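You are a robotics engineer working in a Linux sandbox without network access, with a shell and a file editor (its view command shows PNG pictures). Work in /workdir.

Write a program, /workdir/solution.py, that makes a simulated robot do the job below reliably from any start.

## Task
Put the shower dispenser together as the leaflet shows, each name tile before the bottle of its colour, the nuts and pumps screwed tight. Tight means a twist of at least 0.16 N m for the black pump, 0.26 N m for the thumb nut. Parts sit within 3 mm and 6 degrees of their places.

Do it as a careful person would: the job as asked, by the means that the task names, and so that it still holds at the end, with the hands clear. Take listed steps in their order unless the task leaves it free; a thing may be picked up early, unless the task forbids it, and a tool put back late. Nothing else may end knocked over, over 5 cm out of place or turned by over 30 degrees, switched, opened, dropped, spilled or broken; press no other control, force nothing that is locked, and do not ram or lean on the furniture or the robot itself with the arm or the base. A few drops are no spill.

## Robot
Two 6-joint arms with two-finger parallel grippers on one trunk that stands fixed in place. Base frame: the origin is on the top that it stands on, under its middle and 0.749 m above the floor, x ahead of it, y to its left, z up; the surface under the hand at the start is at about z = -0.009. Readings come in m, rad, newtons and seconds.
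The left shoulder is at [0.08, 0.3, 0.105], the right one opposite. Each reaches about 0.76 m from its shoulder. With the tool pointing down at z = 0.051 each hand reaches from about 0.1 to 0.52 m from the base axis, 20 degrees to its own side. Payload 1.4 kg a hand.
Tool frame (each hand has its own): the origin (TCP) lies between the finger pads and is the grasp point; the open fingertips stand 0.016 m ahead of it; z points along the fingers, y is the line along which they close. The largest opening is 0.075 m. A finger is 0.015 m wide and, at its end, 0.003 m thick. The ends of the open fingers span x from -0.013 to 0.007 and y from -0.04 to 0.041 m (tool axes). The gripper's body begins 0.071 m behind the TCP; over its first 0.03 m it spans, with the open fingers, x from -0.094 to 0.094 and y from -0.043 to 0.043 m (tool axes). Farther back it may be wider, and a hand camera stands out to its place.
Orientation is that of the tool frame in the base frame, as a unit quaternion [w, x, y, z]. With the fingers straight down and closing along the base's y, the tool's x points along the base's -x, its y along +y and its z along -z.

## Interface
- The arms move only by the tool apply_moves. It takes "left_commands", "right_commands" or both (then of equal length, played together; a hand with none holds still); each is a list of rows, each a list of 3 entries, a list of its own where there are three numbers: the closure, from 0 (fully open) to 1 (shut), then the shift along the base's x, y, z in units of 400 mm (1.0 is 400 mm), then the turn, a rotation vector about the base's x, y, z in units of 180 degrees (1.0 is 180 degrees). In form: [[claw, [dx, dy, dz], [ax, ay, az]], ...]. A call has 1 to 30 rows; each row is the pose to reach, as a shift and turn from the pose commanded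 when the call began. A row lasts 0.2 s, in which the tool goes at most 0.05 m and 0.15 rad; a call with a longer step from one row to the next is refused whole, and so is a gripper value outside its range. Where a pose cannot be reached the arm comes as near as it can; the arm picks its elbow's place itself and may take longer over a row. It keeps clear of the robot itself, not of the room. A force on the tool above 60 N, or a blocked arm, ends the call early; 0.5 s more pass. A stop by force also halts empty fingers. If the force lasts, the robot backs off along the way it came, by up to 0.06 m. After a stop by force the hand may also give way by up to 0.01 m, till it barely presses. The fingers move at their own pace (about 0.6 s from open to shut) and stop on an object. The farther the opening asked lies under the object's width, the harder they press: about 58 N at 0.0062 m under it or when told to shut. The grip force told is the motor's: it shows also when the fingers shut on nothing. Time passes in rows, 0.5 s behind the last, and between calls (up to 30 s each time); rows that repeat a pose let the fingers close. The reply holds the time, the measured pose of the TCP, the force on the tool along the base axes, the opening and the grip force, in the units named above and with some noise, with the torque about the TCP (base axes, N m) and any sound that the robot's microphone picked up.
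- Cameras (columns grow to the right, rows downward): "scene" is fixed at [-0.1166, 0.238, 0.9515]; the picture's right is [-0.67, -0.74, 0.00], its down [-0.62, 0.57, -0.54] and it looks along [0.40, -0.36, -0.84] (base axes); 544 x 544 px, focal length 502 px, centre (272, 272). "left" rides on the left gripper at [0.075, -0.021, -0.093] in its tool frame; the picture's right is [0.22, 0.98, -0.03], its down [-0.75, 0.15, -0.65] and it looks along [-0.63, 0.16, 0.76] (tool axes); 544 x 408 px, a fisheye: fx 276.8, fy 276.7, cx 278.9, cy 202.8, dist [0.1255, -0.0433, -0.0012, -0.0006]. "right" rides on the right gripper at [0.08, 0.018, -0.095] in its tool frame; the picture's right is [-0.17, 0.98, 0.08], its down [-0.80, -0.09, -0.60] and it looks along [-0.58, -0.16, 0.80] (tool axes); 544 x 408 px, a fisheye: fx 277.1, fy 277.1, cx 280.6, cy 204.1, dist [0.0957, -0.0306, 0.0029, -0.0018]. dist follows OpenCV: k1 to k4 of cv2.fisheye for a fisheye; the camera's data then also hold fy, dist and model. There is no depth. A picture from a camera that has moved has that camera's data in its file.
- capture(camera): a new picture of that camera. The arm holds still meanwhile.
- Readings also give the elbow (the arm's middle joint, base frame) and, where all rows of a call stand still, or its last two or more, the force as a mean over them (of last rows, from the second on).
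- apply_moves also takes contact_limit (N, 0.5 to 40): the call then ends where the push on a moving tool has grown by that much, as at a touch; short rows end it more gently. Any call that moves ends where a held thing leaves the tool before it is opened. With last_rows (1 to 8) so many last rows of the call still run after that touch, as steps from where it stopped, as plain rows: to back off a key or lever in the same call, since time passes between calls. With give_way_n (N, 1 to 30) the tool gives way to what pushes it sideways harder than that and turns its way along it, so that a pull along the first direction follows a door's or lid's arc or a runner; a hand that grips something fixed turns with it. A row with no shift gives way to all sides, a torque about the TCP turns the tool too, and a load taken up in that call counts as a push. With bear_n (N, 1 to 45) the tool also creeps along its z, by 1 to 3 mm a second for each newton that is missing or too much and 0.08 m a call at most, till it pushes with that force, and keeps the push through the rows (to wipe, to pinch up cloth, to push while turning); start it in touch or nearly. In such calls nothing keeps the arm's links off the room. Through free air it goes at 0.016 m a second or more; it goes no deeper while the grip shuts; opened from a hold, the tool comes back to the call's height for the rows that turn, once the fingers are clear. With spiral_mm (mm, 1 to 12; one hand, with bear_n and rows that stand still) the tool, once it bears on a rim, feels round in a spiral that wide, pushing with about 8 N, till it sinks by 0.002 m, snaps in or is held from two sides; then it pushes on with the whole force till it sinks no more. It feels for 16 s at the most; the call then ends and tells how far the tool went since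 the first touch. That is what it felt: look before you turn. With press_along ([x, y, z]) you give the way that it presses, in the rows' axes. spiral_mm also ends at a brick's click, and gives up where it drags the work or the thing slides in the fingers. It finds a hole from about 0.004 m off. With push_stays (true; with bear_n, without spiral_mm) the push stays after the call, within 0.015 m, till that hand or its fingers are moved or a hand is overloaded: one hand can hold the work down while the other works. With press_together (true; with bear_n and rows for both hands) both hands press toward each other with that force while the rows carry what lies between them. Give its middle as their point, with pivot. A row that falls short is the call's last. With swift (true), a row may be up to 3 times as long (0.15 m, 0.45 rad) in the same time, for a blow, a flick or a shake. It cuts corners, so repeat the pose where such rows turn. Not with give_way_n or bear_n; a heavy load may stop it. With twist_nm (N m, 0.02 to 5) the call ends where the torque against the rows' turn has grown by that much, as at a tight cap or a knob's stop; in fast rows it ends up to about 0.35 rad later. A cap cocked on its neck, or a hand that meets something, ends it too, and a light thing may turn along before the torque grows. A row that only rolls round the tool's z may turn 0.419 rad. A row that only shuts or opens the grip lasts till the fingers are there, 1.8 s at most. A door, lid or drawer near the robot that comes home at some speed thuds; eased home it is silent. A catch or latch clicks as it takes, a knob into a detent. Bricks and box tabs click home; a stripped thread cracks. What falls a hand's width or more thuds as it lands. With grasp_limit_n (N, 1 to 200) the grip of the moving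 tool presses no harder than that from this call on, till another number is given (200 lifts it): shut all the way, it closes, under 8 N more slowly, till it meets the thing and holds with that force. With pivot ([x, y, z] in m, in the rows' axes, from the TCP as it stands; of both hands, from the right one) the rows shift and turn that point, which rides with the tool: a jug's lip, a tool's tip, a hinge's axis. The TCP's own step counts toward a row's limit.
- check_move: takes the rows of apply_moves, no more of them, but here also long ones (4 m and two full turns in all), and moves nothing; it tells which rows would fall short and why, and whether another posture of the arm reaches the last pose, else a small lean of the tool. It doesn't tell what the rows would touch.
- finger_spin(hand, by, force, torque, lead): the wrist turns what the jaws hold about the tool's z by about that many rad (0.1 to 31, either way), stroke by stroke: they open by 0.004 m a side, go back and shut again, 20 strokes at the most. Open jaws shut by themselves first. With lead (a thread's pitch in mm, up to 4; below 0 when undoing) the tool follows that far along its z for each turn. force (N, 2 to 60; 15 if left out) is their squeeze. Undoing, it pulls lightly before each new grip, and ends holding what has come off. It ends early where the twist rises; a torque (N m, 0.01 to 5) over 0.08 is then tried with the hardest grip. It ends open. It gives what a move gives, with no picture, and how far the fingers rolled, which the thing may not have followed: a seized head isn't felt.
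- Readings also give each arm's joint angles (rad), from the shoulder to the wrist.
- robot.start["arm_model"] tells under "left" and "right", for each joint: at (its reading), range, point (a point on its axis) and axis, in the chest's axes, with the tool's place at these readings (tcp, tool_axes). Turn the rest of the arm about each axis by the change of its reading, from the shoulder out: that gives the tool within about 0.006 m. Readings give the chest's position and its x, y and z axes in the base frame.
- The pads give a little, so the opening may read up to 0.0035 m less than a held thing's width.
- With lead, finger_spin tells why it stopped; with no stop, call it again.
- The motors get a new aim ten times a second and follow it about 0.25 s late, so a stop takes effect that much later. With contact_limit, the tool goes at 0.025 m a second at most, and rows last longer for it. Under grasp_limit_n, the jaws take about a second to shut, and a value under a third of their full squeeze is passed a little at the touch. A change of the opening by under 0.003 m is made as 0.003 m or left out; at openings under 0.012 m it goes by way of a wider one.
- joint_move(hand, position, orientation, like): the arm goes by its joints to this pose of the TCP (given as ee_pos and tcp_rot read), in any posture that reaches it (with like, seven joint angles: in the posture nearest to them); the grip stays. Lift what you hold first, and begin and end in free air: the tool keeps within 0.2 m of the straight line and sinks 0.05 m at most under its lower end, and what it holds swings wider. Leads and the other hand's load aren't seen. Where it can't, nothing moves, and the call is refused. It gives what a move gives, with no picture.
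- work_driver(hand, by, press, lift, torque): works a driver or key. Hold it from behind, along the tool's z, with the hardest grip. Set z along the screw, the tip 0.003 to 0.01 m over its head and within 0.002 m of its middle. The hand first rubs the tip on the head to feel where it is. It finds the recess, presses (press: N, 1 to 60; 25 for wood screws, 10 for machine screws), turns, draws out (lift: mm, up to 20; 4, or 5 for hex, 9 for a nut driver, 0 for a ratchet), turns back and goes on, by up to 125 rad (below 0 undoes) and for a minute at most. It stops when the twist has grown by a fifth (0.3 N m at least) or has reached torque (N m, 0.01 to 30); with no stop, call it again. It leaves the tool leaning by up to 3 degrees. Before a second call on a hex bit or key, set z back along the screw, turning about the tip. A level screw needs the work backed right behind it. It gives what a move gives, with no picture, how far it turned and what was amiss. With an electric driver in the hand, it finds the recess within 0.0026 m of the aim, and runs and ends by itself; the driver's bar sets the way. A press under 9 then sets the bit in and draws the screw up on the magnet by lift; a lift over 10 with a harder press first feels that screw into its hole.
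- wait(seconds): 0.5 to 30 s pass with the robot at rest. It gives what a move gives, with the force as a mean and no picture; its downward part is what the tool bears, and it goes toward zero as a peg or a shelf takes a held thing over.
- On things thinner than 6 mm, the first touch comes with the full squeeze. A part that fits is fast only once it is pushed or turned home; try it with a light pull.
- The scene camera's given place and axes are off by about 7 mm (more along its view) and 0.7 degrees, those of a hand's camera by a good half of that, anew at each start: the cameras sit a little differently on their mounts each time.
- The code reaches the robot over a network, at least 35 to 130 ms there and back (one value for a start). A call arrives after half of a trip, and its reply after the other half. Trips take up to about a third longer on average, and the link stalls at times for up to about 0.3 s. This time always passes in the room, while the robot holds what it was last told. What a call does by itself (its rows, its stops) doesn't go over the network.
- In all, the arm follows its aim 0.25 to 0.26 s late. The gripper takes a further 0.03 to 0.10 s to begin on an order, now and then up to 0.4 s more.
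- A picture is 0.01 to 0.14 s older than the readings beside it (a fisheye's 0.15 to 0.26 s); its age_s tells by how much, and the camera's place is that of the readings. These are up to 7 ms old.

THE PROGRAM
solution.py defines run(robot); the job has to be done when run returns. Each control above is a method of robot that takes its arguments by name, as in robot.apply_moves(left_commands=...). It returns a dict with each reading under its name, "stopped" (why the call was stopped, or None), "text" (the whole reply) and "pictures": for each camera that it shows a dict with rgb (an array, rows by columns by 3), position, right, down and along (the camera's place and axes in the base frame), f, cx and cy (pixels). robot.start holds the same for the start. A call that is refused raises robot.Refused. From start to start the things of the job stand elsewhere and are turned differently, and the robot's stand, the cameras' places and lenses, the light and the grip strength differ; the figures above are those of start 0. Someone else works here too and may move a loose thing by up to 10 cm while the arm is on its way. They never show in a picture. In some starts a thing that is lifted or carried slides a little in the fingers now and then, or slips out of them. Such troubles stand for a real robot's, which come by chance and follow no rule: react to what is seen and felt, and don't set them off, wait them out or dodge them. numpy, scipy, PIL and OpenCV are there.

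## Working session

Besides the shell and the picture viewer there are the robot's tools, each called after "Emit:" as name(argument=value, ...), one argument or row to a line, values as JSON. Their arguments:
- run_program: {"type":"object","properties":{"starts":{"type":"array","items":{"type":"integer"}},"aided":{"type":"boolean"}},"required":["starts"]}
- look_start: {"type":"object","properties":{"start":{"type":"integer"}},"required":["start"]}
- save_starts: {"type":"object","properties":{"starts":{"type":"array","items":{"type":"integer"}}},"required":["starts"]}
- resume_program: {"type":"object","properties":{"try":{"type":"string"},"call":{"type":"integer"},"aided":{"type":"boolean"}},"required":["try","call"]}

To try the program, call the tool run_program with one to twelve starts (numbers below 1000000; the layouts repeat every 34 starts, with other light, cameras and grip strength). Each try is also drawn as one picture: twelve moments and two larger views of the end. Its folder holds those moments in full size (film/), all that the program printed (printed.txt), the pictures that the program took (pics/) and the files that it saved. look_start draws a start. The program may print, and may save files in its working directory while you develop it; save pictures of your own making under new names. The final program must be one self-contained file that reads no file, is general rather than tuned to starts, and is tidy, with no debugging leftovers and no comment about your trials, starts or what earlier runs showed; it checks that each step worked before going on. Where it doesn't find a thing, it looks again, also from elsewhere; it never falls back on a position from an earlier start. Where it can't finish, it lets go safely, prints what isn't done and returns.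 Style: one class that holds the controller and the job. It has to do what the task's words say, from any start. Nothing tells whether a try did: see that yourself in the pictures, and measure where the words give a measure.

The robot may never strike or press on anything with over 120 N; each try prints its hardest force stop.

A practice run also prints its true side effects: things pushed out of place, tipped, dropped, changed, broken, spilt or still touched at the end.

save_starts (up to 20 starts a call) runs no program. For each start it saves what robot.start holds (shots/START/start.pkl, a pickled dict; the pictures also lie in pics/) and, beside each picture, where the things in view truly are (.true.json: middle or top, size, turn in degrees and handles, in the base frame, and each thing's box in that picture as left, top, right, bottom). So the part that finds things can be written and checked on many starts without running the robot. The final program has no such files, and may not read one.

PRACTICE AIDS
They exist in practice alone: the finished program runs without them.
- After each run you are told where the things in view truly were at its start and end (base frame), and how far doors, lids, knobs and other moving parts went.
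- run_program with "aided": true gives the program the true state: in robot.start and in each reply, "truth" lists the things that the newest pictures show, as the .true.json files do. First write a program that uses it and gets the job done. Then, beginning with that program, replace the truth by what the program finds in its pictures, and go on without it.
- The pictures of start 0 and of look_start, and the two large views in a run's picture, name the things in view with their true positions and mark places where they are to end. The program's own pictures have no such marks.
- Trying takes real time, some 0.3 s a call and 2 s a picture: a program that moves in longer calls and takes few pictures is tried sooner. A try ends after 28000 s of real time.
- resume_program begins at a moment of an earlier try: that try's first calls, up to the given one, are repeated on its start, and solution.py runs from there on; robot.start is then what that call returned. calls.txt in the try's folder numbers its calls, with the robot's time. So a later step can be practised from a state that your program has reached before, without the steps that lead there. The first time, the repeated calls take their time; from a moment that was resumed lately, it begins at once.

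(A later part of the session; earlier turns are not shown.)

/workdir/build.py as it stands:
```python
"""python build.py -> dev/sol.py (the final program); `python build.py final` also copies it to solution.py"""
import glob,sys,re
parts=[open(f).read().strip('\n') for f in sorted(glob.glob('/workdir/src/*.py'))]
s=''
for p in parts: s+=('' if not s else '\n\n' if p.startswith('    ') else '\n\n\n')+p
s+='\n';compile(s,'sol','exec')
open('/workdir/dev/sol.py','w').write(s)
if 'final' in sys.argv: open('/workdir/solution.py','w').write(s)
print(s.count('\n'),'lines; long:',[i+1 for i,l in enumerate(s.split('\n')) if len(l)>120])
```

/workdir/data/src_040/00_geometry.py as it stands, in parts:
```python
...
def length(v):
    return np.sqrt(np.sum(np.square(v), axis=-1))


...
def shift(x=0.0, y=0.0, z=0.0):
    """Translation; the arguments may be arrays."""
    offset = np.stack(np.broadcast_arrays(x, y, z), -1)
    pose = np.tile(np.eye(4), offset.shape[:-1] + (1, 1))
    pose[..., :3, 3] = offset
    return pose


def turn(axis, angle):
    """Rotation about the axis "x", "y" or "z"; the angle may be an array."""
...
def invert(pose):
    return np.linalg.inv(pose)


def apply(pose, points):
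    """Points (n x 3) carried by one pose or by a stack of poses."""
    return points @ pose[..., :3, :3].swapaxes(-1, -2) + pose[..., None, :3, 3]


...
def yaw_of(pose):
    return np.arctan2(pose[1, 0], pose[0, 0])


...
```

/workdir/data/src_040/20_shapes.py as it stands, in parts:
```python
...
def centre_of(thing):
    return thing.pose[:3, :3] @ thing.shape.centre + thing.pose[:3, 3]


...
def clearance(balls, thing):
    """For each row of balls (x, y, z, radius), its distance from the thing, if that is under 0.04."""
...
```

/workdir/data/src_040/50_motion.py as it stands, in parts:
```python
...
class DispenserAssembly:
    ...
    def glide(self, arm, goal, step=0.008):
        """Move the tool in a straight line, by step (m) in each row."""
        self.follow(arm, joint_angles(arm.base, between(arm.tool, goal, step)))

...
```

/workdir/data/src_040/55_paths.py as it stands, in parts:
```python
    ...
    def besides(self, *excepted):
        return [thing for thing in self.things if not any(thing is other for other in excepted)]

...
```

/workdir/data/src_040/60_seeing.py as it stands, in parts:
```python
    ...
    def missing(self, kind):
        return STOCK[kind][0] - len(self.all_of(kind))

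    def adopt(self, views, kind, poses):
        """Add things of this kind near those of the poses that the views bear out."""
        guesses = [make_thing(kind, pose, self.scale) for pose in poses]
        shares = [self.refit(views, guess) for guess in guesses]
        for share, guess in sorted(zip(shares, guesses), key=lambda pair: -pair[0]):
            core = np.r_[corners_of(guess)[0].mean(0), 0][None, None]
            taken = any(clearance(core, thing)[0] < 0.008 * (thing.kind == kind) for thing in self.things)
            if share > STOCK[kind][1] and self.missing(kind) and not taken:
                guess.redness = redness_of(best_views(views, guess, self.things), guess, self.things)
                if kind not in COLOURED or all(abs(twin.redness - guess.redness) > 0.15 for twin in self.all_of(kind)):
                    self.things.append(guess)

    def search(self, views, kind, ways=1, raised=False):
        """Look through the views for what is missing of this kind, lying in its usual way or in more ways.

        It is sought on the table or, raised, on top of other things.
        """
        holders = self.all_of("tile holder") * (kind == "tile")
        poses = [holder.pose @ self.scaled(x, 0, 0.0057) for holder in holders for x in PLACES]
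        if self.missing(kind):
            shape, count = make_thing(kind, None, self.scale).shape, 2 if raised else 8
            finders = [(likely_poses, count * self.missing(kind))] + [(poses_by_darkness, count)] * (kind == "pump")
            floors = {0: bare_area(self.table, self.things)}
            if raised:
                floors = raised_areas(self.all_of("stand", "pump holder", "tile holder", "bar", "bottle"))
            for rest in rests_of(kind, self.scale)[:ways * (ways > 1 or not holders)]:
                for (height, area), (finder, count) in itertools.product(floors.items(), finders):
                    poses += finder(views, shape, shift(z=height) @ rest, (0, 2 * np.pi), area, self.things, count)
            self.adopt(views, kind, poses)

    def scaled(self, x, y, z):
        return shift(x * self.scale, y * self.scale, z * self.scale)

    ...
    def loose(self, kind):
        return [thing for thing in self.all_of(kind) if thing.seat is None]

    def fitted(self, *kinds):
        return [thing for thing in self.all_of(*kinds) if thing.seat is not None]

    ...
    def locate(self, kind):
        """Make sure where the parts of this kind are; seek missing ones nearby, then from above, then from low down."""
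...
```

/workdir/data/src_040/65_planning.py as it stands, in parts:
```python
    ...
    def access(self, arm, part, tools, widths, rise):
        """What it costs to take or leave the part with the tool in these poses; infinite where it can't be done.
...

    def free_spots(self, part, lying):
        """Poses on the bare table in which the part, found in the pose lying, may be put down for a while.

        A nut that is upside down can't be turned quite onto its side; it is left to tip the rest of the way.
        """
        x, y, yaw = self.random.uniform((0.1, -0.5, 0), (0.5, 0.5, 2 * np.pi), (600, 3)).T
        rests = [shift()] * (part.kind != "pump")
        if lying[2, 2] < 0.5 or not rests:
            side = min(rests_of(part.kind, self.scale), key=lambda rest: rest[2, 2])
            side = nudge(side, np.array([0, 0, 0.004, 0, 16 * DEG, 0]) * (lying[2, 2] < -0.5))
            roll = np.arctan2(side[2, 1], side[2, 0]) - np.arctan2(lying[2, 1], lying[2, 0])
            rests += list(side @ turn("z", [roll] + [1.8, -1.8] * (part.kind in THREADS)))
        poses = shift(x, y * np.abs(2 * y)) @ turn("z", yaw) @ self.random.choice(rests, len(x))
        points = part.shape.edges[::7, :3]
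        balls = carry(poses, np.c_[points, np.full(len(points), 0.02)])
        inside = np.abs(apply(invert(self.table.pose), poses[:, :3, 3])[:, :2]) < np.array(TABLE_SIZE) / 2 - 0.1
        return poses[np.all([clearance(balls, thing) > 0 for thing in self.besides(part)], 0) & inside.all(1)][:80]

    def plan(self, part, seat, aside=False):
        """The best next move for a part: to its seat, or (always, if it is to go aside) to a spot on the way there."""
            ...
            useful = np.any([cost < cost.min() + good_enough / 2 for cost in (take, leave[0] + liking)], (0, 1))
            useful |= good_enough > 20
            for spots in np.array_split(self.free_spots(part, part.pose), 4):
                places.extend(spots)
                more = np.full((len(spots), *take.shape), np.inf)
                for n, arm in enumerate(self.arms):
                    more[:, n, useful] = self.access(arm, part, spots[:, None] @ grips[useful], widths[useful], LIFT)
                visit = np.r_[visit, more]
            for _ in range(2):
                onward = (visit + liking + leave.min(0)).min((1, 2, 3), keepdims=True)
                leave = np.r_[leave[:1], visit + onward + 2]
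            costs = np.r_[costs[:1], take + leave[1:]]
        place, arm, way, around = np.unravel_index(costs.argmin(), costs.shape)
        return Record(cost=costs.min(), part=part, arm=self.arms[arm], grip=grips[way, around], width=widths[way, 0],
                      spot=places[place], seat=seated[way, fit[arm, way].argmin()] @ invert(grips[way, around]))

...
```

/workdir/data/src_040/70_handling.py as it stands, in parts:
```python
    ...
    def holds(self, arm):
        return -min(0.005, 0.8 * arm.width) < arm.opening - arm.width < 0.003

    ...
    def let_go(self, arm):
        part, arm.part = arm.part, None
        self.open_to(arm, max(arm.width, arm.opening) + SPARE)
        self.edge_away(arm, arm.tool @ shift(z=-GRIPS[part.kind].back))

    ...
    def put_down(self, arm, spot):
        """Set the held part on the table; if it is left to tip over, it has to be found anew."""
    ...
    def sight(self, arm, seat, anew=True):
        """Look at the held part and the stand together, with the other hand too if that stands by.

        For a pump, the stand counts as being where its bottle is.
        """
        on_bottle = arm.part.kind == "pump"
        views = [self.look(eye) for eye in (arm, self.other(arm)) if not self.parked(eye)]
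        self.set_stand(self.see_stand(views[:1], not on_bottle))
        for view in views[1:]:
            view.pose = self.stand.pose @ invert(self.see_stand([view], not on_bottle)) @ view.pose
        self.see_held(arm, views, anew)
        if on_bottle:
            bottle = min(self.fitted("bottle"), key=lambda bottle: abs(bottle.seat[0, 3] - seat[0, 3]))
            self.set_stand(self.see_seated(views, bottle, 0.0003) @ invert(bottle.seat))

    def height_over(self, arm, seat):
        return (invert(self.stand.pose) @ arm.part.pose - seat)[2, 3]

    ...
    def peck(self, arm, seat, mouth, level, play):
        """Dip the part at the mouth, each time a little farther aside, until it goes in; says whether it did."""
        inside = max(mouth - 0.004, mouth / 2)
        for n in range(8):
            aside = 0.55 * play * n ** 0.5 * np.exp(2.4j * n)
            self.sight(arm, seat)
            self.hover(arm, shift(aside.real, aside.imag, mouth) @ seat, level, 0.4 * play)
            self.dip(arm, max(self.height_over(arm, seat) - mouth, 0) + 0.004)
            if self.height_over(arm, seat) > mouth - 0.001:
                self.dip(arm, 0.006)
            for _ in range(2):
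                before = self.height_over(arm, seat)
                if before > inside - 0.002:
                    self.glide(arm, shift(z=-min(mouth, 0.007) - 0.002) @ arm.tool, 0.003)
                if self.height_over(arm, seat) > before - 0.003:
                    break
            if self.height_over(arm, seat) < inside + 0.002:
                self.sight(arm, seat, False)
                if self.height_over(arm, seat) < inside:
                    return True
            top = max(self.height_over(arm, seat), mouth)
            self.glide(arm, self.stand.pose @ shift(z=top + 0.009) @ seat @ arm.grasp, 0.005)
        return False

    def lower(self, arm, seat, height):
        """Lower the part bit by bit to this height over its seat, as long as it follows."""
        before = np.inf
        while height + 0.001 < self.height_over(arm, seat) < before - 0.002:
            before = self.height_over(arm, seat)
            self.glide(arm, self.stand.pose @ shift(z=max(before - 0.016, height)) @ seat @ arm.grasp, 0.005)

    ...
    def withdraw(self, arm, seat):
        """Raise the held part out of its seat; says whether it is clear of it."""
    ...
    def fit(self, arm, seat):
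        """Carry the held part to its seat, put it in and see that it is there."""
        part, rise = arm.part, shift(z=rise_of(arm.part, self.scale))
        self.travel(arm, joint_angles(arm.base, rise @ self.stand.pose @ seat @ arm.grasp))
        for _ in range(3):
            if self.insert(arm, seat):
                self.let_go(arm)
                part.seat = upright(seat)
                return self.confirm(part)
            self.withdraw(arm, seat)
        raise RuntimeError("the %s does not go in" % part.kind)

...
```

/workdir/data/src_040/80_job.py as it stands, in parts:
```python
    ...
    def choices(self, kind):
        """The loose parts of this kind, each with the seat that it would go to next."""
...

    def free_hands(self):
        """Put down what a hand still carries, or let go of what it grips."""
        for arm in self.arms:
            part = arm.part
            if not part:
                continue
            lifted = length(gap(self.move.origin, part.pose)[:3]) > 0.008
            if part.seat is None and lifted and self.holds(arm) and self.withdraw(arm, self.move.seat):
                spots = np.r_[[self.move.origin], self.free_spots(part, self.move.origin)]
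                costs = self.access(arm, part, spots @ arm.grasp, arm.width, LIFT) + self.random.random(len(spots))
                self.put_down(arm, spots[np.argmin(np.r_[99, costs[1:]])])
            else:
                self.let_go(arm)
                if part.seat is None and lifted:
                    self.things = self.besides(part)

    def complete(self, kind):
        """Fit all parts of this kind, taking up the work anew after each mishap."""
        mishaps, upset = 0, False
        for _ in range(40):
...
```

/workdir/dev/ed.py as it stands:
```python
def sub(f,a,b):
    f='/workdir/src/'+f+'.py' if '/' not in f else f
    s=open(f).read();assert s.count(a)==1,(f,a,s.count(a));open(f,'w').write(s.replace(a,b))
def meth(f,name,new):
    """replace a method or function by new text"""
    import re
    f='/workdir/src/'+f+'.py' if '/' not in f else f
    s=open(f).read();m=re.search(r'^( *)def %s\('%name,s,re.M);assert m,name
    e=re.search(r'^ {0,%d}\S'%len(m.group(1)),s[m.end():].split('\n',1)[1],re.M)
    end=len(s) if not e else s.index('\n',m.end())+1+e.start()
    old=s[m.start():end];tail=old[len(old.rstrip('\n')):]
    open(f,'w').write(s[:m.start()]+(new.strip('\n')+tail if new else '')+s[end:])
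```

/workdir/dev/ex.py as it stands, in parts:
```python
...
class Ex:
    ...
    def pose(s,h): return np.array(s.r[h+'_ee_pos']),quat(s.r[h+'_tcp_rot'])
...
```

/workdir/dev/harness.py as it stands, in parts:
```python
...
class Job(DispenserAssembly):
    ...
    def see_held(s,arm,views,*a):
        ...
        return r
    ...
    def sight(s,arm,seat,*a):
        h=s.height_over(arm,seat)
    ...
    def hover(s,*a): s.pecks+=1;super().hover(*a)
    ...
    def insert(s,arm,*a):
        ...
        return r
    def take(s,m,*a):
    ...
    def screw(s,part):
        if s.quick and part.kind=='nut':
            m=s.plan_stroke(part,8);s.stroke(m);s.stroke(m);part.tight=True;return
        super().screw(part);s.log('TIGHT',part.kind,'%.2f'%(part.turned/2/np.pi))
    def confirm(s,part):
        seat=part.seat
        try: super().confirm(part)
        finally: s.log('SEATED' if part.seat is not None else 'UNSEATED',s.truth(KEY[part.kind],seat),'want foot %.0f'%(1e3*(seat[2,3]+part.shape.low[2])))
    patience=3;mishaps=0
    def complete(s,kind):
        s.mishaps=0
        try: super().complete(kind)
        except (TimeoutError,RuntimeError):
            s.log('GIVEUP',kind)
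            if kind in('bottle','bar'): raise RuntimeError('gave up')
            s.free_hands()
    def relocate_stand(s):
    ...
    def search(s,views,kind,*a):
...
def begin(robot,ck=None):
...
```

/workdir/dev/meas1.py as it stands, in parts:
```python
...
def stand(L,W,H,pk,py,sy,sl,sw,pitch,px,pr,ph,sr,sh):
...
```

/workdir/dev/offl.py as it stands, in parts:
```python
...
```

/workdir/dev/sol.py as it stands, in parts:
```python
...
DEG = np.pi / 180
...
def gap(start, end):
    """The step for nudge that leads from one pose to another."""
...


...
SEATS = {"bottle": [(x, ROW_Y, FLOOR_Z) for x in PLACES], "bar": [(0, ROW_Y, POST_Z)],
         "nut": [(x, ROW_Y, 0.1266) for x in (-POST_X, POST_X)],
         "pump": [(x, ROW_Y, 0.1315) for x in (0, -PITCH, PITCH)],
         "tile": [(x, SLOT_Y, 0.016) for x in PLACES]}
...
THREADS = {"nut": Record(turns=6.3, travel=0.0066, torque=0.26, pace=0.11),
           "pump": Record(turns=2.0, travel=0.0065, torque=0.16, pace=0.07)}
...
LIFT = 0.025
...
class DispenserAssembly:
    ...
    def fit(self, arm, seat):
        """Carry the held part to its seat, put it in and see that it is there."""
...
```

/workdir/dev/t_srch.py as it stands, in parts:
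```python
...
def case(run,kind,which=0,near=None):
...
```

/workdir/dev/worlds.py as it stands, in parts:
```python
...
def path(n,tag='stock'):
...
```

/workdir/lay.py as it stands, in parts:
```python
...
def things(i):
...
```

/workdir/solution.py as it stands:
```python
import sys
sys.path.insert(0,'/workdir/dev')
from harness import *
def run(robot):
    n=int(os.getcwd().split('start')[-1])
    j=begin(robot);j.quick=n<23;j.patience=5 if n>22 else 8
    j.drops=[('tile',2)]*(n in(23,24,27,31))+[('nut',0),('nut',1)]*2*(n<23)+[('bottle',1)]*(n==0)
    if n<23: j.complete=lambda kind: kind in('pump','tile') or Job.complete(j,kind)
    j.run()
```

```bash
cd /workdir; cat > dev/e.py <<'EOF'
from ed import *
sub('70_handling','''            for _ in range(2):
                before = self.height_over(arm, seat)''','''            for _ in range(3):
                before = self.height_over(arm, seat)''')
sub('70_handling','''> before - 0.003:
                    break''','''> before - 0.0018:
                    break''')
sub('70_handling','''            self.sight(arm, seat)
            self.hover(arm, shift(aside.real, aside.imag, mouth) @ seat, level, 0.4 * play)''','''            askew = turn("z", 2 * DEG * np.sin(2.1 * n) * (n > 1 and arm.part.kind == "tile"))
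            self.sight(arm, seat)
            self.hover(arm, shift(aside.real, aside.imag, mouth) @ seat @ askew, level, 0.4 * play)''')
sub('70_handling','''        For a pump, the stand counts as being where its bottle is.
        """
        on_bottle = arm.part.kind == "pump"''','''        For a pump, the stand counts as being where its bottle is. A round part's seat turns with the part.
        """
        on_bottle, grasp = arm.part.kind == "pump", arm.grasp''')
sub('70_handling','''        self.see_held(arm, views, anew)
''','''        self.see_held(arm, views, anew)
        if arm.part.kind in THREADS:
            seat[:] = seat @ turn("z", yaw_of(grasp @ invert(arm.grasp)))
''')
sub('60_seeing','''        It is sought on the table or, raised, on top of other things.''','''        It is sought on the table or, raised, on top of other things and in its seats.''')
sub('60_seeing','''"tile holder", "bar", "bottle"))
''','''"tile holder", "bar", "bottle"))
                poses += [self.stand.pose @ self.scaled(*place) for place in SEATS[kind]]
''')
sub('60_seeing','''clearance(core, thing)[0] < 0.008 * (thing.kind == kind) for''','''clearance(core, thing)[0] < 0.013 * (thing.kind == kind) - 0.005 for''')
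sub('65_planning','''    def free_spots(''','''    def behind_stand(self, points, margin=0.0):
        """Which of the points lie where the bottles in the stand keep the hands away."""
        local = apply(invert(self.stand.pose), points)[..., :2]
        return (np.abs(local - (0, 0.08)) < np.add((0.17, 0.07), margin)).all(-1)

    def free_spots(''')
sub('65_planning','''        return poses[np.all([clearance(balls, thing) > 0 for thing in self.besides(part)], 0) & inside.all(1)][:80]''',
'''        free = np.all([clearance(balls, thing) > 0 for thing in self.besides(part)], 0)
        return poses[free & inside.all(1) & ~self.behind_stand(poses[:, :3, 3], 0.05)][:80]''')
meth('80_job','advance','''
    def pumps_in_the_way(self, move):
        """The pumps that have to go aside before this move: from behind the stand, or from a nut."""
        kind, near = move.part.kind, np.r_[centre_of(move.part), 0.03][None, None]
        return [pump for pump in self.loose("pump") if len(pump.failures) < 4
                and (kind == "bottle" and self.behind_stand(centre_of(pump))
                     or kind == "nut" and move.cost > 12 and clearance(near, pump) < 0)]

    def advance(self, kind):
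        """Do the next thing for the parts of this kind."""
        for part in self.fitted(kind):
            if not part.tight:
                return self.screw(part)
        self.locate(kind)
        for part, seat in self.choices(kind):
            miss = invert(self.stand.pose @ seat) @ part.pose
            if length(miss[:3, 3]) < 0.004 and miss[2, 2] > 0.99:
                part.seat = seat @ turn("z", yaw_of(miss))
                return self.confirm(part)
        move = min((self.plan(part, seat) for part, seat in self.choices(kind)), key=lambda move: move.cost)
        if self.pumps_in_the_way(move):
            self.locate("pump")
            for pump in self.pumps_in_the_way(move)[:1]:
                move = self.plan(pump, self.scaled(*SEATS["pump"][0]), True)
        self.take(move)
        self.glide(move.arm, shift(z=LIFT) @ move.arm.tool)
        if move.spot is None:
            return self.fit(move.arm, move.seat)
        return self.put_down(move.arm, move.spot)
''')
meth('80_job','free_hands','''
    def free_hands(self):
        """Put down what a hand still carries, on the table or in its seat; forget the place of what it has lost."""
        move = self.move
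        if not (move and move.arm.part):
            return
        arm, part = move.arm, move.part
        lifted = part.seat is None and length(gap(move.origin, part.pose)[:3]) > 0.008
        if lifted and not self.holds(arm):
            self.things = self.besides(part)
        elif lifted and self.withdraw(arm, move.seat):
            spots = np.r_[[move.origin], self.free_spots(part, move.origin)]
            costs = self.access(arm, part, spots @ arm.grasp, arm.width, LIFT) + self.random.random(len(spots))
            self.put_down(arm, spots[np.argmin(np.r_[99, costs[1:]])])
        elif lifted:
            self.lower(arm, move.seat, 0)
        if arm.part:
            self.let_go(arm)
''')
EOF
cd dev; python e.py; cd ..; python build.py; cd dev
cat > t_rs.py <<'EOF'
from t_srch import *
for run,kind,w in(('040_start29','pump',0),('040_start29','pump',1)):
    j,V,T=case(run,kind,w);t=time.time()
    if not j.missing(kind): j.things=j.things[:-1]
    r=j.refit;S=[]
    def rf(v,g,*a):
        s=r(v,g,*a);S.append((round(float(s),2),g.pose[:3,3].round(3),g.pose[2,2].round(2)));return s
    j.refit=rf
    print(run,len(V),j.missing(kind));j.search(V,kind,2,True);print(' ',j.missing(kind),sorted(S,key=lambda s:-s[0])[:5],len(S),time.time()-t)
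    for p,s in j.choices(kind): print(fmt(gap(j.stand.pose@s,p.pose)))
EOF
python t_rs.py
```

```text
1972 lines; long: []
040_start29 36 1
  0 [(0.68, array([0.35 , 0.09 , 0.147]), np.float64(0.99)), (0.63, array([0.346, 0.005, 0.132]), np.float64(1.0)), (0.54, array([ 0.339, -0.073,  0.132]), np.float64(1.0)), (0.44, array([ 0.386, -0.226,  0.033]), np.float64(-0.08)), (0.43, array([ 0.438, -0.351,  0.015]), np.float64(-0.1))] 75 59.00522446632385
[-1.8 6.5 8.9 | -8.6 3.7 74.3]
040_start29 49 1
  0 [(0.65, array([0.351, 0.089, 0.147]), np.float64(0.99)), (0.58, array([0.346, 0.004, 0.133]), np.float64(1.0)), (0.53, array([ 0.339, -0.074,  0.133]), np.float64(1.0)), (0.36, array([0.282, 0.381, 0.019]), np.float64(-0.33)), (0.35, array([0.353, 0.034, 0.046]), np.float64(-0.22))] 75 60.4155056476593
[-1.6 6.2 8.0 | -8.8 3.8 74.7]
```

```bash
cd /workdir; cat > dev/e.py <<'EOF'
from ed import *
sub('80_job','''        if move.spot is None:
            return self.fit''','''        for place in SEATS[move.part.kind]:
            self.withdraw(move.arm, self.scaled(*place))
        if move.spot is None:
            return self.fit''')
sub('/workdir/dev/harness.py','''        s.mishaps=0
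        try: super().complete''','''        s.mishaps=0
        if kind in s.skip: return
        try: super().complete''')
sub('/workdir/dev/harness.py','patience=3;','patience=3;skip=();')
EOF
cd dev; python e.py; cd ..; python build.py
cat > solution.py <<'EOF'
import sys
sys.path.insert(0,'/workdir/dev')
from harness import *
def run(robot):
    n=int(os.getcwd().split('start')[-1])
    j=begin(robot);j.quick=True;j.patience=6;j.skip=('pump','tile')
    j.drops=[('nut',0),('nut',1)]*2+[('bottle',1)]*(n in(0,1,2))+[('bar',0)]*(n not in(0,1,26,22))
    j.run()
EOF
cp solution.py data/drop2.py
```

```text
1974 lines; long: []
```

Emit:
run_program(
  starts=[0,1,2,26,22,17,6,13,5,8,9,10],
  aided=true,
)

```text
start 0: the program ran to its end; ended at 2619 s after 1216 calls; force stops 0; side effects: none; picture: runs/041_start0/film.png
truly, at the start (base frame, m): orange bottle middle [0.406, 0.202, 0.062], turned 49.0 degrees; orange name tile middle [0.264, 0.168, 0.015], turned -93.0 degrees; cream bottle middle [0.109, -0.017, 0.062], turned -9.0 degrees; cream name tile middle [0.26, 0.088, 0.015], turned -93.0 degrees; teal bottle middle [0.442, -0.17, 0.062], turned -24.0 degrees; teal name tile middle [0.257, 0.007, 0.015], turned 87.0 degrees; locking bar middle [0.185, -0.17, 0.007], turned 92.0 degrees; black pump middle [0.107, -0.559, 0.012], turned -120.0 degrees; black pump middle [0.198, -0.595, 0.004], turned -37.0 degrees; black pump middle [0.455, -0.367, 0.01], turned 59.0 degrees; thumb nut middle [0.085, -0.492, -0.001], turned 129.0 degrees; thumb nut middle [0.176, -0.577, -0.001], turned -165.0 degrees; dispenser stand middle [0.326, -0.236, 0.061], turned -88.0 degrees; tile holder middle [0.26, 0.088, -0.001], turned -93.0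 degrees; pump holder middle [0.382, -0.567, 0.104], turned -57.0 degrees; bar rest middle [0.185, -0.17, -0.003], turned -95.0 degrees
truly, at the end (base frame, m): orange bottle middle [0.34, -0.154, 0.07], turned 2.0 degrees; orange name tile middle [0.264, 0.168, 0.015], turned -93.0 degrees; cream bottle middle [0.343, -0.236, 0.07], turned -87.0 degrees; cream name tile middle [0.26, 0.088, 0.015], turned -93.0 degrees; teal bottle middle [0.345, -0.316, 0.07], turned -178.0 degrees; teal name tile middle [0.257, 0.007, 0.015], turned 87.0 degrees; locking bar middle [0.343, -0.236, 0.117], turned -88.0 degrees; black pump middle [0.107, -0.559, 0.012], turned -120.0 degrees; black pump middle [0.465, -0.5, 0.004], turned 176.0 degrees; black pump middle [0.383, 0.002, 0.012], turned -153.0 degrees; thumb nut middle [0.348, -0.376, 0.135], turned 105.0 degrees; thumb nut middle [0.338, -0.096, 0.135], turned -117.0 degrees; dispenser stand middle [0.326, -0.236, 0.061], turned -88.0 degrees; pump holder middle [0.382, -0.567, 0.104], turned -57.0 degrees
Mishap: the bottle is not in the fingers as it should be
Mishap: the nut is not in the fingers as it should be
Mishap: the nut is not in the fingers as it should be
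Mishap: the pump is not where it was
Mishap: the nut is not in the fingers as it should be
Mishap: the nut is not in the fingers as it should be
Not done: 3 x pump, 3 x tile

start 1: the program ran to its end; ended at 2209 s after 1038 calls; force stops 0; side effects: none; picture: runs/041_start1/film.png
truly, at the start (base frame, m): orange bottle middle [0.548, 0.301, 0.058], turned 127.0 degrees; orange name tile middle [0.304, 0.329, 0.014], turned 58.0 degrees; cream bottle middle [0.407, -0.017, 0.058], turned 25.0 degrees; cream name tile middle [0.264, 0.264, 0.014], turned 58.0 degrees; teal bottle middle [0.153, 0.199, 0.058], turned 147.0 degrees; teal name tile middle [0.345, 0.393, 0.014], turned 58.0 degrees; locking bar middle [0.145, -0.005, 0.008], turned 84.0 degrees; black pump middle [0.293, -0.344, 0.013], turned -178.0 degrees; black pump middle [0.34, -0.464, 0.013], turned -91.0 degrees; black pump middle [0.187, -0.368, 0.018], turned -75.0 degrees; thumb nut middle [0.152, -0.327, -0.002], turned 18.0 degrees; thumb nut middle [0.539, -0.293, -0.002], turned -42.0 degrees; pump holder middle [0.295, -0.285, 0.041], turned -57.0 degrees; tile holder middle [0.304, 0.329, -0.001], turned -122.0 degrees; dispenser stand middle [0.281, 0.005, 0.057], turned -96.0 degrees; leaflet middle [0.616, -0.016, 0.116], turned -91.0 degrees
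truly, at the end (base frame, m): orange bottle middle [0.306, 0.079, 0.066], turned -7.0 degrees; orange name tile middle [0.304, 0.329, 0.014], turned 58.0 degrees; cream bottle middle [0.297, 0.003, 0.066], turned -7.0 degrees; cream name tile middle [0.264, 0.264, 0.014], turned 58.0 degrees; teal bottle middle [0.287, -0.072, 0.066], turned 174.0 degrees; teal name tile middle [0.345, 0.393, 0.014], turned 58.0 degrees; locking bar middle [0.297, 0.004, 0.109], turned 83.0 degrees; black pump middle [0.292, -0.344, 0.011], turned -174.0 degrees; black pump middle [0.34, -0.442, 0.003], turned 91.0 degrees; black pump middle [0.298, -0.447, 0.011], turned -124.0 degrees; thumb nut middle [0.337, -0.515, -0.002], turned 130.0 degrees; thumb nut middle [0.281, -0.127, 0.126], turned 31.0 degrees; pump holder middle [0.295, -0.285, 0.041], turned -57.0 degrees; tile holder middle [0.304, 0.329, -0.001], turned -122.0 degrees
Mishap: the bottle is not in the fingers as it should be
Mishap: the nut is not in the fingers as it should be
Mishap: the nut is not in the fingers as it should be
Mishap: the nut does not sit in its place
Mishap: something keeps the nut from its place
Mishap: stopped in row 5 (right hand): the held thing left the tool; the commanded pose is now the measured one
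Mishap: the nut is not in the fingers as it should be
Not done: 1 x nut, 3 x pump, 3 x tile

start 2: the program ran to its end; ended at 2069 s after 999 calls; force stops 0; side effects: none; picture: runs/041_start2/film.png
truly, at the start (base frame, m): orange bottle middle [0.422, 0.054, 0.062], turned 112.0 degrees; orange name tile middle [0.33, 0.273, 0.02], turned 72.0 degrees; cream bottle middle [0.069, 0.132, 0.062], turned 24.0 degrees; cream name tile middle [0.308, 0.204, 0.02], turned 72.0 degrees; teal bottle middle [0.416, 0.23, 0.062], turned 24.0 degrees; teal name tile middle [0.285, 0.136, 0.02], turned 72.0 degrees; locking bar middle [0.168, -0.168, 0.016], turned 85.0 degrees; black pump middle [0.305, -0.363, 0.012], turned -22.0 degrees; black pump middle [0.111, -0.522, 0.011], turned -118.0 degrees; black pump middle [0.394, -0.494, 0.01], turned -14.0 degrees; thumb nut middle [0.409, -0.219, 0.005], turned -69.0 degrees; thumb nut middle [0.346, -0.303, 0.005], turned -158.0 degrees; tile holder middle [0.308, 0.204, 0.006], turned -108.0 degrees; dispenser stand middle [0.306, -0.095, 0.061], turned -88.0 degrees; bar rest middle [0.166, -0.168, 0.006], turned -93.0 degrees; leaflet middle [0.586, -0.066, 0.14], turned -97.0 degrees
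truly, at the end (base frame, m): orange bottle middle [0.318, -0.023, 0.069], turned 91.0 degrees; orange name tile middle [0.33, 0.273, 0.02], turned 72.0 degrees; cream bottle middle [0.321, -0.095, 0.069], turned -177.0 degrees; cream name tile middle [0.308, 0.204, 0.02], turned 72.0 degrees; teal bottle middle [0.324, -0.166, 0.069], turned 92.0 degrees; teal name tile middle [0.285, 0.136, 0.02], turned 72.0 degrees; locking bar middle [0.321, -0.095, 0.11], turned -88.0 degrees; black pump middle [0.311, -0.365, 0.01], turned -22.0 degrees; black pump middle [0.394, -0.494, 0.01], turned -14.0 degrees; thumb nut middle [0.325, -0.219, 0.125], turned 121.0 degrees; thumb nut middle [0.409, -0.231, 0.01], turned -87.0 degrees; pump holder middle [0.188, -0.5, 0.099], turned 112.0 degrees; tile holder middle [0.308, 0.204, 0.006], turned -108.0 degrees
Mishap: the bottle is not in the fingers as it should be
Mishap: the bar is not in the fingers as it should be
Mishap: the nut is not in the fingers as it should be
Mishap: the nut is not in the fingers as it should be
Mishap: the nut is not in the fingers as it should be
Mishap: the nut is not in the fingers as it should be
Mishap: the nut is out of reach
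Mishap: the nut is out of reach
Not done: 1 x nut, 3 x pump, 3 x tile

start 26: the program ran to its end; ended at 1753 s after 811 calls; force stops 0; side effects: none; picture: runs/041_start26/film.png
truly, at the start (base frame, m): orange bottle middle [0.422, -0.122, 0.06], turned -10.0 degrees; orange name tile middle [0.18, 0.075, 0.019], turned 100.0 degrees; cream bottle middle [0.335, 0.219, 0.06], turned 118.0 degrees; cream name tile middle [0.193, 0.005, 0.019], turned 100.0 degrees; teal bottle middle [0.343, 0.048, 0.06], turned 140.0 degrees; teal name tile middle [0.206, -0.065, 0.019], turned 100.0 degrees; locking bar middle [0.213, -0.281, 0.014], turned 94.0 degrees; black pump middle [0.397, -0.764, 0.009], turned -36.0 degrees; black pump middle [0.388, -0.311, 0.02], turned 57.0 degrees; black pump middle [0.065, -0.483, 0.009], turned -117.0 degrees; thumb nut middle [0.207, -0.592, 0.004], turned 121.0 degrees; thumb nut middle [0.105, -0.448, 0.004], turned 39.0 degrees; dispenser stand middle [0.32, -0.305, 0.059], turned -83.0 degrees; bar rest middle [0.213, -0.281, 0.004], turned -86.0 degrees; leaflet middle [0.638, -0.244, 0.131], turned -87.0 degrees; pump holder middle [0.373, -0.615, 0.096], turned -116.0 degrees
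truly, at the end (base frame, m): orange bottle middle [0.325, -0.232, 0.067], turned -83.0 degrees; orange name tile middle [0.18, 0.075, 0.019], turned 100.0 degrees; cream bottle middle [0.333, -0.303, 0.067], turned 97.0 degrees; cream name tile middle [0.193, 0.005, 0.019], turned 100.0 degrees; teal bottle middle [0.341, -0.373, 0.067], turned 7.0 degrees; teal name tile middle [0.206, -0.065, 0.019], turned 100.0 degrees; locking bar middle [0.332, -0.301, 0.108], turned -83.0 degrees; black pump middle [0.397, -0.764, 0.009], turned -36.0 degrees; black pump middle [0.42, 0.004, 0.016], turned 120.0 degrees; black pump middle [0.065, -0.483, 0.009], turned -117.0 degrees; thumb nut middle [0.374, -0.43, 0.036], turned -150.0 degrees; thumb nut middle [0.347, -0.424, 0.122], turned -6.0 degrees; dispenser stand middle [0.318, -0.304, 0.059], turned -83.0 degrees; bar rest middle [0.213, -0.281, 0.004], turned -86.0 degrees
Mishap: the nut is not in the fingers as it should be
Mishap: the nut is not in the fingers as it should be
Mishap: the nut is not in the fingers as it should be
Mishap: something keeps the fingers from the nut
Mishap: something keeps the fingers from the nut
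Mishap: the nut is out of reach
Not done: 1 x nut, 3 x pump, 3 x tile

start 22: the program ran to its end; ended at 1649 s after 768 calls; force stops 0; side effects: dsp nut was dropped, not set down; picture: runs/041_start22/film.png
truly, at the start (base frame, m): orange bottle middle [0.277, 0.194, 0.06], turned -55.0 degrees; orange name tile middle [0.196, 0.107, 0.021], turned 122.0 degrees; cream bottle middle [0.166, -0.097, 0.06], turned 173.0 degrees; cream name tile middle [0.233, 0.049, 0.021], turned -58.0 degrees; teal bottle middle [0.45, -0.181, 0.06], turned 66.0 degrees; teal name tile middle [0.159, 0.166, 0.021], turned -58.0 degrees; locking bar middle [0.251, -0.198, 0.016], turned 97.0 degrees; black pump middle [0.351, -0.672, 0.019], turned -55.0 degrees; black pump middle [0.315, -0.392, 0.018], turned -40.0 degrees; black pump middle [0.489, -0.231, 0.018], turned -67.0 degrees; thumb nut middle [0.171, -0.309, 0.006], turned -5.0 degrees; thumb nut middle [0.335, -0.404, 0.006], turned -142.0 degrees; dispenser stand middle [0.353, -0.215, 0.059], turned -84.0 degrees; bar rest middle [0.246, -0.199, 0.006], turned -86.0 degrees; pump holder middle [0.445, -0.553, 0.096], turned 118.0 degrees; tile holder middle [0.196, 0.107, 0.007], turned -58.0 degrees
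truly, at the end (base frame, m): orange bottle middle [0.361, -0.145, 0.068], turned -175.0 degrees; orange name tile middle [0.196, 0.107, 0.021], turned 122.0 degrees; cream bottle middle [0.368, -0.214, 0.068], turned 96.0 degrees; cream name tile middle [0.233, 0.049, 0.021], turned -58.0 degrees; teal bottle middle [0.375, -0.282, 0.068], turned 96.0 degrees; teal name tile middle [0.159, 0.166, 0.021], turned -58.0 degrees; locking bar middle [0.368, -0.213, 0.108], turned 95.0 degrees; black pump middle [0.351, -0.672, 0.019], turned -55.0 degrees; black pump middle [0.315, -0.392, 0.018], turned -40.0 degrees; black pump middle [0.359, 0.089, 0.018], turned -28.0 degrees; thumb nut middle [0.356, -0.094, 0.122], turned -128.0 degrees; thumb nut middle [0.518, -0.409, 0.011], turned 143.0 degrees; dispenser stand middle [0.354, -0.215, 0.059], turned -84.0 degrees; bar rest middle [0.246, -0.192, 0.006], turned -85.0 degrees
Mishap: the nut is not in the fingers as it should be
Mishap: the nut is not in the fingers as it should be
Mishap: something keeps the fingers from the nut
Mishap: the nut is not where it was
Mishap: the nut is not in the fingers as it should be
Mishap: the nut is not in the fingers as it should be
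Not done: 1 x nut, 3 x pump, 3 x tile

start 17: the program ran to its end; ended at 2269 s after 906 calls; force stops 0; side effects: none; picture: runs/041_start17/film.png
truly, at the start (base frame, m): orange bottle middle [0.42, 0.125, 0.06], turned -109.0 degrees; orange name tile middle [0.272, 0.075, 0.018], turned -84.0 degrees; cream bottle middle [0.438, -0.036, 0.06], turned -75.0 degrees; cream name tile middle [0.279, 0.003, 0.018], turned 96.0 degrees; teal bottle middle [0.111, 0.158, 0.06], turned 145.0 degrees; teal name tile middle [0.265, 0.147, 0.018], turned -84.0 degrees; locking bar middle [0.163, -0.219, 0.012], turned -99.0 degrees; black pump middle [0.387, -0.446, 0.01], turned 35.0 degrees; black pump middle [0.116, -0.526, 0.008], turned -133.0 degrees; black pump middle [0.321, -0.364, 0.017], turned 8.0 degrees; thumb nut middle [0.4, -0.332, 0.003], turned 93.0 degrees; thumb nut middle [0.239, -0.379, 0.003], turned -125.0 degrees; dispenser stand middle [0.293, -0.202, 0.059], turned -96.0 degrees; leaflet middle [0.586, -0.267, 0.137], turned -95.0 degrees; pump holder middle [0.296, -0.504, 0.044], turned -96.0 degrees; tile holder middle [0.272, 0.075, 0.004], turned -84.0 degrees
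truly, at the end (base frame, m): orange bottle middle [0.315, -0.132, 0.068], turned 174.0 degrees; orange name tile middle [0.272, 0.075, 0.018], turned -84.0 degrees; cream bottle middle [0.308, -0.203, 0.068], turned -6.0 degrees; cream name tile middle [0.279, 0.003, 0.018], turned 96.0 degrees; teal bottle middle [0.301, -0.275, 0.068], turned 84.0 degrees; teal name tile middle [0.265, 0.147, 0.018], turned -84.0 degrees; locking bar middle [0.31, -0.204, 0.127], turned 84.0 degrees; black pump middle [0.387, -0.446, 0.01], turned 35.0 degrees; black pump middle [0.116, -0.526, 0.008], turned -133.0 degrees; thumb nut middle [0.4, -0.332, 0.003], turned 93.0 degrees; thumb nut middle [0.239, -0.379, 0.003], turned -125.0 degrees; dispenser stand middle [0.293, -0.202, 0.059], turned -96.0 degrees; pump holder middle [0.296, -0.506, 0.044], turned -96.0 degrees; bar rest middle [0.159, -0.219, 0.003], turned -97.0 degrees
Mishap: the bar is not in the fingers as it should be
Mishap: a bar is nowhere to be seen
Mishap: a bar is nowhere to be seen
Mishap: a bar is nowhere to be seen
Stopped: gave up
Not done: 1 x bar, 2 x nut, 3 x pump, 3 x tile

start 6: the program ran to its end; ended at 2225 s after 1084 calls; force stops 0; side effects: dsp nut was dropped, not set down; dsp nut was dropped, not set down; picture: runs/041_start6/film.png
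truly, at the start (base frame, m): orange bottle middle [0.454, 0.2, 0.062], turned 114.0 degrees; orange name tile middle [0.248, 0.332, 0.019], turned 117.0 degrees; cream bottle middle [0.346, 0.359, 0.062], turned 146.0 degrees; cream name tile middle [0.214, 0.399, 0.019], turned 117.0 degrees; teal bottle middle [0.419, 0.502, 0.062], turned 131.0 degrees; teal name tile middle [0.18, 0.466, 0.019], turned 117.0 degrees; locking bar middle [0.219, 0.026, 0.014], turned 98.0 degrees; black pump middle [0.247, -0.379, 0.023], turned -7.0 degrees; black pump middle [0.414, 0.121, 0.016], turned 74.0 degrees; black pump middle [0.342, -0.312, 0.008], turned 63.0 degrees; thumb nut middle [0.448, -0.002, 0.003], turned 49.0 degrees; thumb nut middle [0.131, -0.053, 0.003], turned -155.0 degrees; pump holder middle [0.388, -0.234, 0.102], turned 121.0 degrees; tile holder middle [0.214, 0.399, 0.004], turned -63.0 degrees; dispenser stand middle [0.318, 0.081, 0.061], turned -83.0 degrees; leaflet middle [0.637, 0.133, 0.139], turned -81.0 degrees
truly, at the end (base frame, m): orange bottle middle [0.326, 0.157, 0.07], turned 97.0 degrees; orange name tile middle [0.248, 0.332, 0.019], turned 117.0 degrees; cream bottle middle [0.335, 0.083, 0.07], turned -173.0 degrees; cream name tile middle [0.214, 0.399, 0.019], turned 117.0 degrees; teal bottle middle [0.345, 0.008, 0.07], turned 96.0 degrees; teal name tile middle [0.18, 0.466, 0.019], turned 117.0 degrees; locking bar middle [0.335, 0.084, 0.114], turned 97.0 degrees; black pump middle [0.247, -0.379, 0.023], turned -7.0 degrees; black pump middle [0.125, -0.103, 0.016], turned -6.0 degrees; black pump middle [0.342, -0.312, 0.008], turned 63.0 degrees; thumb nut middle [0.319, 0.212, 0.129], turned 129.0 degrees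; pump holder middle [0.388, -0.234, 0.102], turned 121.0 degrees; tile holder middle [0.214, 0.399, 0.004], turned -63.0 degrees
Mishap: the bar is not in the fingers as it should be
Mishap: the nut is not in the fingers as it should be
Mishap: the nut is not in the fingers as it should be
Mishap: something keeps the fingers from the nut
Mishap: something keeps the fingers from the nut
Mishap: the nut is not in the fingers as it should be
Mishap: the nut is not in the fingers as it should be
Not done: 1 x nut, 3 x pump, 3 x tile

start 13: the program ran to its end; ended at 2304 s after 939 calls; force stops 0; side effects: none; picture: runs/041_start13/film.png
truly, at the start (base frame, m): orange bottle middle [0.212, 0.225, 0.059], turned 102.0 degrees; orange name tile middle [0.371, 0.161, 0.016], turned 96.0 degrees; cream bottle middle [0.085, 0.119, 0.059], turned 86.0 degrees; cream name tile middle [0.379, 0.086, 0.016], turned 96.0 degrees; teal bottle middle [0.103, -0.166, 0.059], turned 179.0 degrees; teal name tile middle [0.362, 0.236, 0.016], turned 96.0 degrees; locking bar middle [0.228, -0.166, 0.009], turned 89.0 degrees; black pump middle [0.419, -0.31, 0.014], turned 18.0 degrees; black pump middle [0.443, -0.177, 0.014], turned 14.0 degrees; black pump middle [0.281, -0.581, 0.02], turned 10.0 degrees; thumb nut middle [0.369, -0.318, 0.0], turned 10.0 degrees; thumb nut middle [0.195, -0.422, 0.0], turned -151.0 degrees; tile holder middle [0.371, 0.161, 0.0], turned -84.0 degrees; dispenser stand middle [0.33, -0.148, 0.058], turned -93.0 degrees; pump holder middle [0.367, -0.508, 0.098], turned 106.0 degrees; bar rest middle [0.224, -0.168, -0.001], turned -91.0 degrees
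truly, at the end (base frame, m): orange bottle middle [0.35, -0.073, 0.067], turned -3.0 degrees; orange name tile middle [0.371, 0.161, 0.016], turned 96.0 degrees; cream bottle middle [0.347, -0.149, 0.067], turned -3.0 degrees; cream name tile middle [0.379, 0.086, 0.016], turned 96.0 degrees; teal bottle middle [0.343, -0.225, 0.067], turned -92.0 degrees; teal name tile middle [0.362, 0.236, 0.016], turned 96.0 degrees; locking bar middle [0.306, -0.125, 0.04], turned 14.0 degrees; black pump middle [0.229, -0.483, 0.013], turned -50.0 degrees; black pump middle [0.184, 0.029, 0.013], turned 95.0 degrees; black pump middle [0.281, -0.581, 0.02], turned 10.0 degrees; thumb nut middle [0.195, -0.422, 0.0], turned -151.0 degrees; pump holder middle [0.367, -0.508, 0.098], turned 106.0 degrees
Mishap: stopped in row 15 (right hand): the held thing left the tool; the commanded pose is now the measured one
Mishap: a bar is nowhere to be seen
Mishap: a bar is nowhere to be seen
Mishap: a bar is nowhere to be seen
Stopped: gave up
Not done: 1 x bar, 2 x nut, 3 x pump, 3 x tile

start 5: the program ran to its end; ended at 1121 s after 529 calls; force stops 0; side effects: none; picture: runs/041_start5/film.png
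truly, at the start (base frame, m): orange bottle middle [0.486, 0.44, 0.058], turned 30.0 degrees; orange name tile middle [0.477, 0.317, 0.014], turned 35.0 degrees; cream bottle middle [0.321, 0.398, 0.058], turned -33.0 degrees; cream name tile middle [0.415, 0.273, 0.014], turned 35.0 degrees; teal bottle middle [0.607, 0.294, 0.058], turned 47.0 degrees; teal name tile middle [0.539, 0.361, 0.014], turned 35.0 degrees; locking bar middle [0.205, 0.169, 0.009], turned 43.0 degrees; black pump middle [0.137, -0.111, 0.008], turned 26.0 degrees; black pump middle [-0.05, -0.129, 0.013], turned 74.0 degrees; black pump middle [0.003, 0.17, 0.011], turned 37.0 degrees; thumb nut middle [0.35, 0.001, -0.002], turned 35.0 degrees; thumb nut middle [-0.043, 0.089, -0.002], turned -85.0 degrees; tile holder middle [0.477, 0.317, -0.001], turned -145.0 degrees; bar rest middle [0.205, 0.17, -0.002], turned -136.0 degrees; dispenser stand middle [0.268, 0.056, 0.057], turned -134.0 degrees; pump holder middle [0.035, -0.144, 0.042], turned -145.0 degrees
truly, at the end (base frame, m): 
Mishap: the bar is not in the fingers as it should be
Mishap: something keeps the fingers from the bar
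Mishap: something keeps the fingers from the bar
Mishap: something keeps the fingers from the bar
Mishap: something keeps the fingers from the bar
Mishap: something keeps the fingers from the bar
Stopped: gave up
Not done: 1 x bar, 2 x nut, 3 x pump, 3 x tile

start 8: the program ran to its end; ended at 941 s after 441 calls; force stops 0; side effects: none; picture: runs/041_start8/film.png
truly, at the start (base frame, m): orange bottle middle [0.351, -0.011, 0.064], turned -105.0 degrees; orange name tile middle [0.287, 0.041, 0.02], turned 92.0 degrees; cream bottle middle [0.438, 0.011, 0.064], turned 178.0 degrees; cream name tile middle [0.284, 0.117, 0.02], turned 92.0 degrees; teal bottle middle [0.425, 0.171, 0.064], turned 25.0 degrees; teal name tile middle [0.281, 0.193, 0.02], turned 92.0 degrees; locking bar middle [0.242, -0.243, 0.013], turned -88.0 degrees; black pump middle [0.232, -0.607, 0.011], turned 49.0 degrees; black pump middle [0.174, -0.483, 0.024], turned -62.0 degrees; black pump middle [0.178, -0.658, 0.013], turned -96.0 degrees; thumb nut middle [0.308, -0.606, 0.004], turned 128.0 degrees; thumb nut middle [0.437, -0.178, 0.004], turned 56.0 degrees; dispenser stand middle [0.348, -0.216, 0.063], turned -87.0 degrees; bar rest middle [0.243, -0.239, 0.003], turned -80.0 degrees; tile holder middle [0.284, 0.117, 0.005], turned -88.0 degrees; pump holder middle [0.431, -0.552, 0.103], turned 97.0 degrees
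truly, at the end (base frame, m): orange bottle middle [0.36, -0.139, 0.072], turned 3.0 degrees; orange name tile middle [0.287, 0.041, 0.02], turned 92.0 degrees; cream bottle middle [0.364, -0.215, 0.072], turned -87.0 degrees; cream name tile middle [0.284, 0.117, 0.02], turned 92.0 degrees; teal bottle middle [0.368, -0.291, 0.072], turned 93.0 degrees; teal name tile middle [0.281, 0.193, 0.02], turned 92.0 degrees; locking bar middle [0.372, -0.2, 0.142], turned -81.0 degrees; black pump middle [0.232, -0.607, 0.011], turned 49.0 degrees; black pump middle [0.174, -0.483, 0.024], turned -62.0 degrees; black pump middle [0.178, -0.658, 0.013], turned -96.0 degrees; thumb nut middle [0.308, -0.606, 0.004], turned 128.0 degrees; thumb nut middle [0.437, -0.178, 0.004], turned 56.0 degrees; bar rest middle [0.243, -0.239, 0.003], turned -80.0 degrees; dispenser stand middle [0.348, -0.216, 0.063], turned -87.0 degrees; pump holder middle [0.431, -0.552, 0.103], turned 97.0 degrees
Mishap: the bar is not in the fingers as it should be
Mishap: the bar is out of reach
Mishap: the bar is out of reach
Mishap: the bar is out of reach
Mishap: the bar is out of reach
Mishap: the bar is out of reach
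Stopped: gave up
Not done: 1 x bar, 2 x nut, 3 x pump, 3 x tile

start 9: the program ran to its end; ended at 1099 s after 576 calls; force stops 0; side effects: none; picture: runs/041_start9/film.png
truly, at the start (base frame, m): orange bottle middle [0.496, -0.127, 0.055], turned -88.0 degrees; orange name tile middle [0.268, 0.162, 0.013], turned 101.0 degrees; cream bottle middle [0.434, 0.145, 0.055], turned 139.0 degrees; cream name tile middle [0.254, 0.234, 0.013], turned 101.0 degrees; teal bottle middle [0.1, -0.034, 0.055], turned -58.0 degrees; teal name tile middle [0.241, 0.306, 0.013], turned 101.0 degrees; locking bar middle [0.249, -0.1, 0.007], turned 94.0 degrees; black pump middle [0.307, -0.429, 0.003], turned 151.0 degrees; black pump middle [0.372, -0.555, 0.017], turned -7.0 degrees; black pump middle [0.273, -0.377, 0.004], turned 176.0 degrees; thumb nut middle [0.131, -0.239, -0.002], turned 148.0 degrees; thumb nut middle [0.189, -0.402, -0.002], turned -12.0 degrees; tile holder middle [0.254, 0.234, -0.002], turned -79.0 degrees; dispenser stand middle [0.365, -0.137, 0.054], turned -101.0 degrees; pump holder middle [0.464, -0.471, 0.039], turned -108.0 degrees; bar rest middle [0.246, -0.097, -0.003], turned -86.0 degrees
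truly, at the end (base frame, m): orange bottle middle [0.395, -0.068, 0.063], turned -10.0 degrees; orange name tile middle [0.268, 0.162, 0.013], turned 101.0 degrees; cream bottle middle [0.381, -0.14, 0.063], turned 79.0 degrees; teal bottle middle [0.367, -0.212, 0.063], turned -11.0 degrees; teal name tile middle [0.241, 0.306, 0.013], turned 101.0 degrees; locking bar middle [0.292, -0.109, 0.002], turned 78.0 degrees; black pump middle [0.307, -0.429, 0.003], turned 151.0 degrees; black pump middle [0.372, -0.555, 0.017], turned -7.0 degrees; black pump middle [0.273, -0.377, 0.004], turned 176.0 degrees; thumb nut middle [0.131, -0.239, -0.002], turned 148.0 degrees; thumb nut middle [0.189, -0.402, -0.002], turned -12.0 degrees; tile holder middle [0.254, 0.234, -0.002], turned -79.0 degrees
Mishap: the bar is not in the fingers as it should be
Mishap: something keeps the fingers from the bar
Mishap: something keeps the fingers from the bar
Mishap: something keeps the fingers from the bar
Mishap: something keeps the fingers from the bar
Mishap: something keeps the fingers from the bar
Stopped: gave up
Not done: 1 x bar, 2 x nut, 3 x pump, 3 x tile

start 10: the program ran to its end; ended at 1807 s after 837 calls; force stops 0; side effects: dsp nut was dropped, not set down; dsp bar was dropped, not set down; dsp nut was dropped, not set down; picture: runs/041_start10/film.png
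truly, at the start (base frame, m): orange bottle middle [0.298, 0.483, 0.071], turned 74.0 degrees; orange name tile middle [0.157, 0.575, 0.024], turned -80.0 degrees; cream bottle middle [0.277, 0.734, 0.071], turned -150.0 degrees; cream name tile middle [0.172, 0.495, 0.024], turned -80.0 degrees; teal bottle middle [0.341, 0.568, 0.071], turned 27.0 degrees; teal name tile middle [0.142, 0.655, 0.024], turned 100.0 degrees; locking bar middle [0.194, 0.243, 0.016], turned 95.0 degrees; black pump middle [0.279, -0.18, 0.021], turned -84.0 degrees; black pump middle [0.14, 0.034, 0.021], turned 136.0 degrees; black pump middle [0.327, -0.037, 0.023], turned -92.0 degrees; thumb nut middle [0.177, 0.01, 0.007], turned 153.0 degrees; thumb nut middle [0.129, 0.193, 0.007], turned -173.0 degrees; dispenser stand middle [0.321, 0.238, 0.069], turned -83.0 degrees; leaflet middle [0.605, 0.292, 0.137], turned -86.0 degrees; pump holder middle [0.315, -0.08, 0.053], turned -68.0 degrees; bar rest middle [0.194, 0.243, 0.006], turned -85.0 degrees
truly, at the end (base frame, m): orange bottle middle [0.33, 0.321, 0.079], turned 98.0 degrees; orange name tile middle [0.157, 0.575, 0.024], turned -80.0 degrees; cream bottle middle [0.34, 0.241, 0.079], turned -172.0 degrees; cream name tile middle [0.172, 0.495, 0.024], turned -80.0 degrees; teal bottle middle [0.351, 0.161, 0.079], turned 8.0 degrees; teal name tile middle [0.142, 0.655, 0.024], turned 100.0 degrees; locking bar middle [0.341, 0.242, 0.126], turned 98.0 degrees; black pump middle [0.279, -0.18, 0.021], turned -84.0 degrees; black pump middle [0.14, 0.034, 0.021], turned 135.0 degrees; black pump middle [0.332, -0.048, 0.021], turned -87.0 degrees; thumb nut middle [0.31, 0.055, 0.007], turned 30.0 degrees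; thumb nut middle [0.345, 0.118, 0.038], turned 118.0 degrees; dispenser stand middle [0.323, 0.238, 0.069], turned -82.0 degrees; pump holder middle [0.318, -0.091, 0.053], turned -69.0 degrees; bar rest middle [0.162, 0.228, 0.006], turned -65.0 degrees
Mishap: the bar is not in the fingers as it should be
Mishap: the nut is not in the fingers as it should be
Mishap: the nut is not in the fingers as it should be
Mishap: the nut is out of reach
Mishap: something keeps the fingers from the nut
Mishap: something keeps the fingers from the nut
Mishap: something keeps the fingers from the nut
Not done: 2 x nut, 3 x pump, 3 x tile
```

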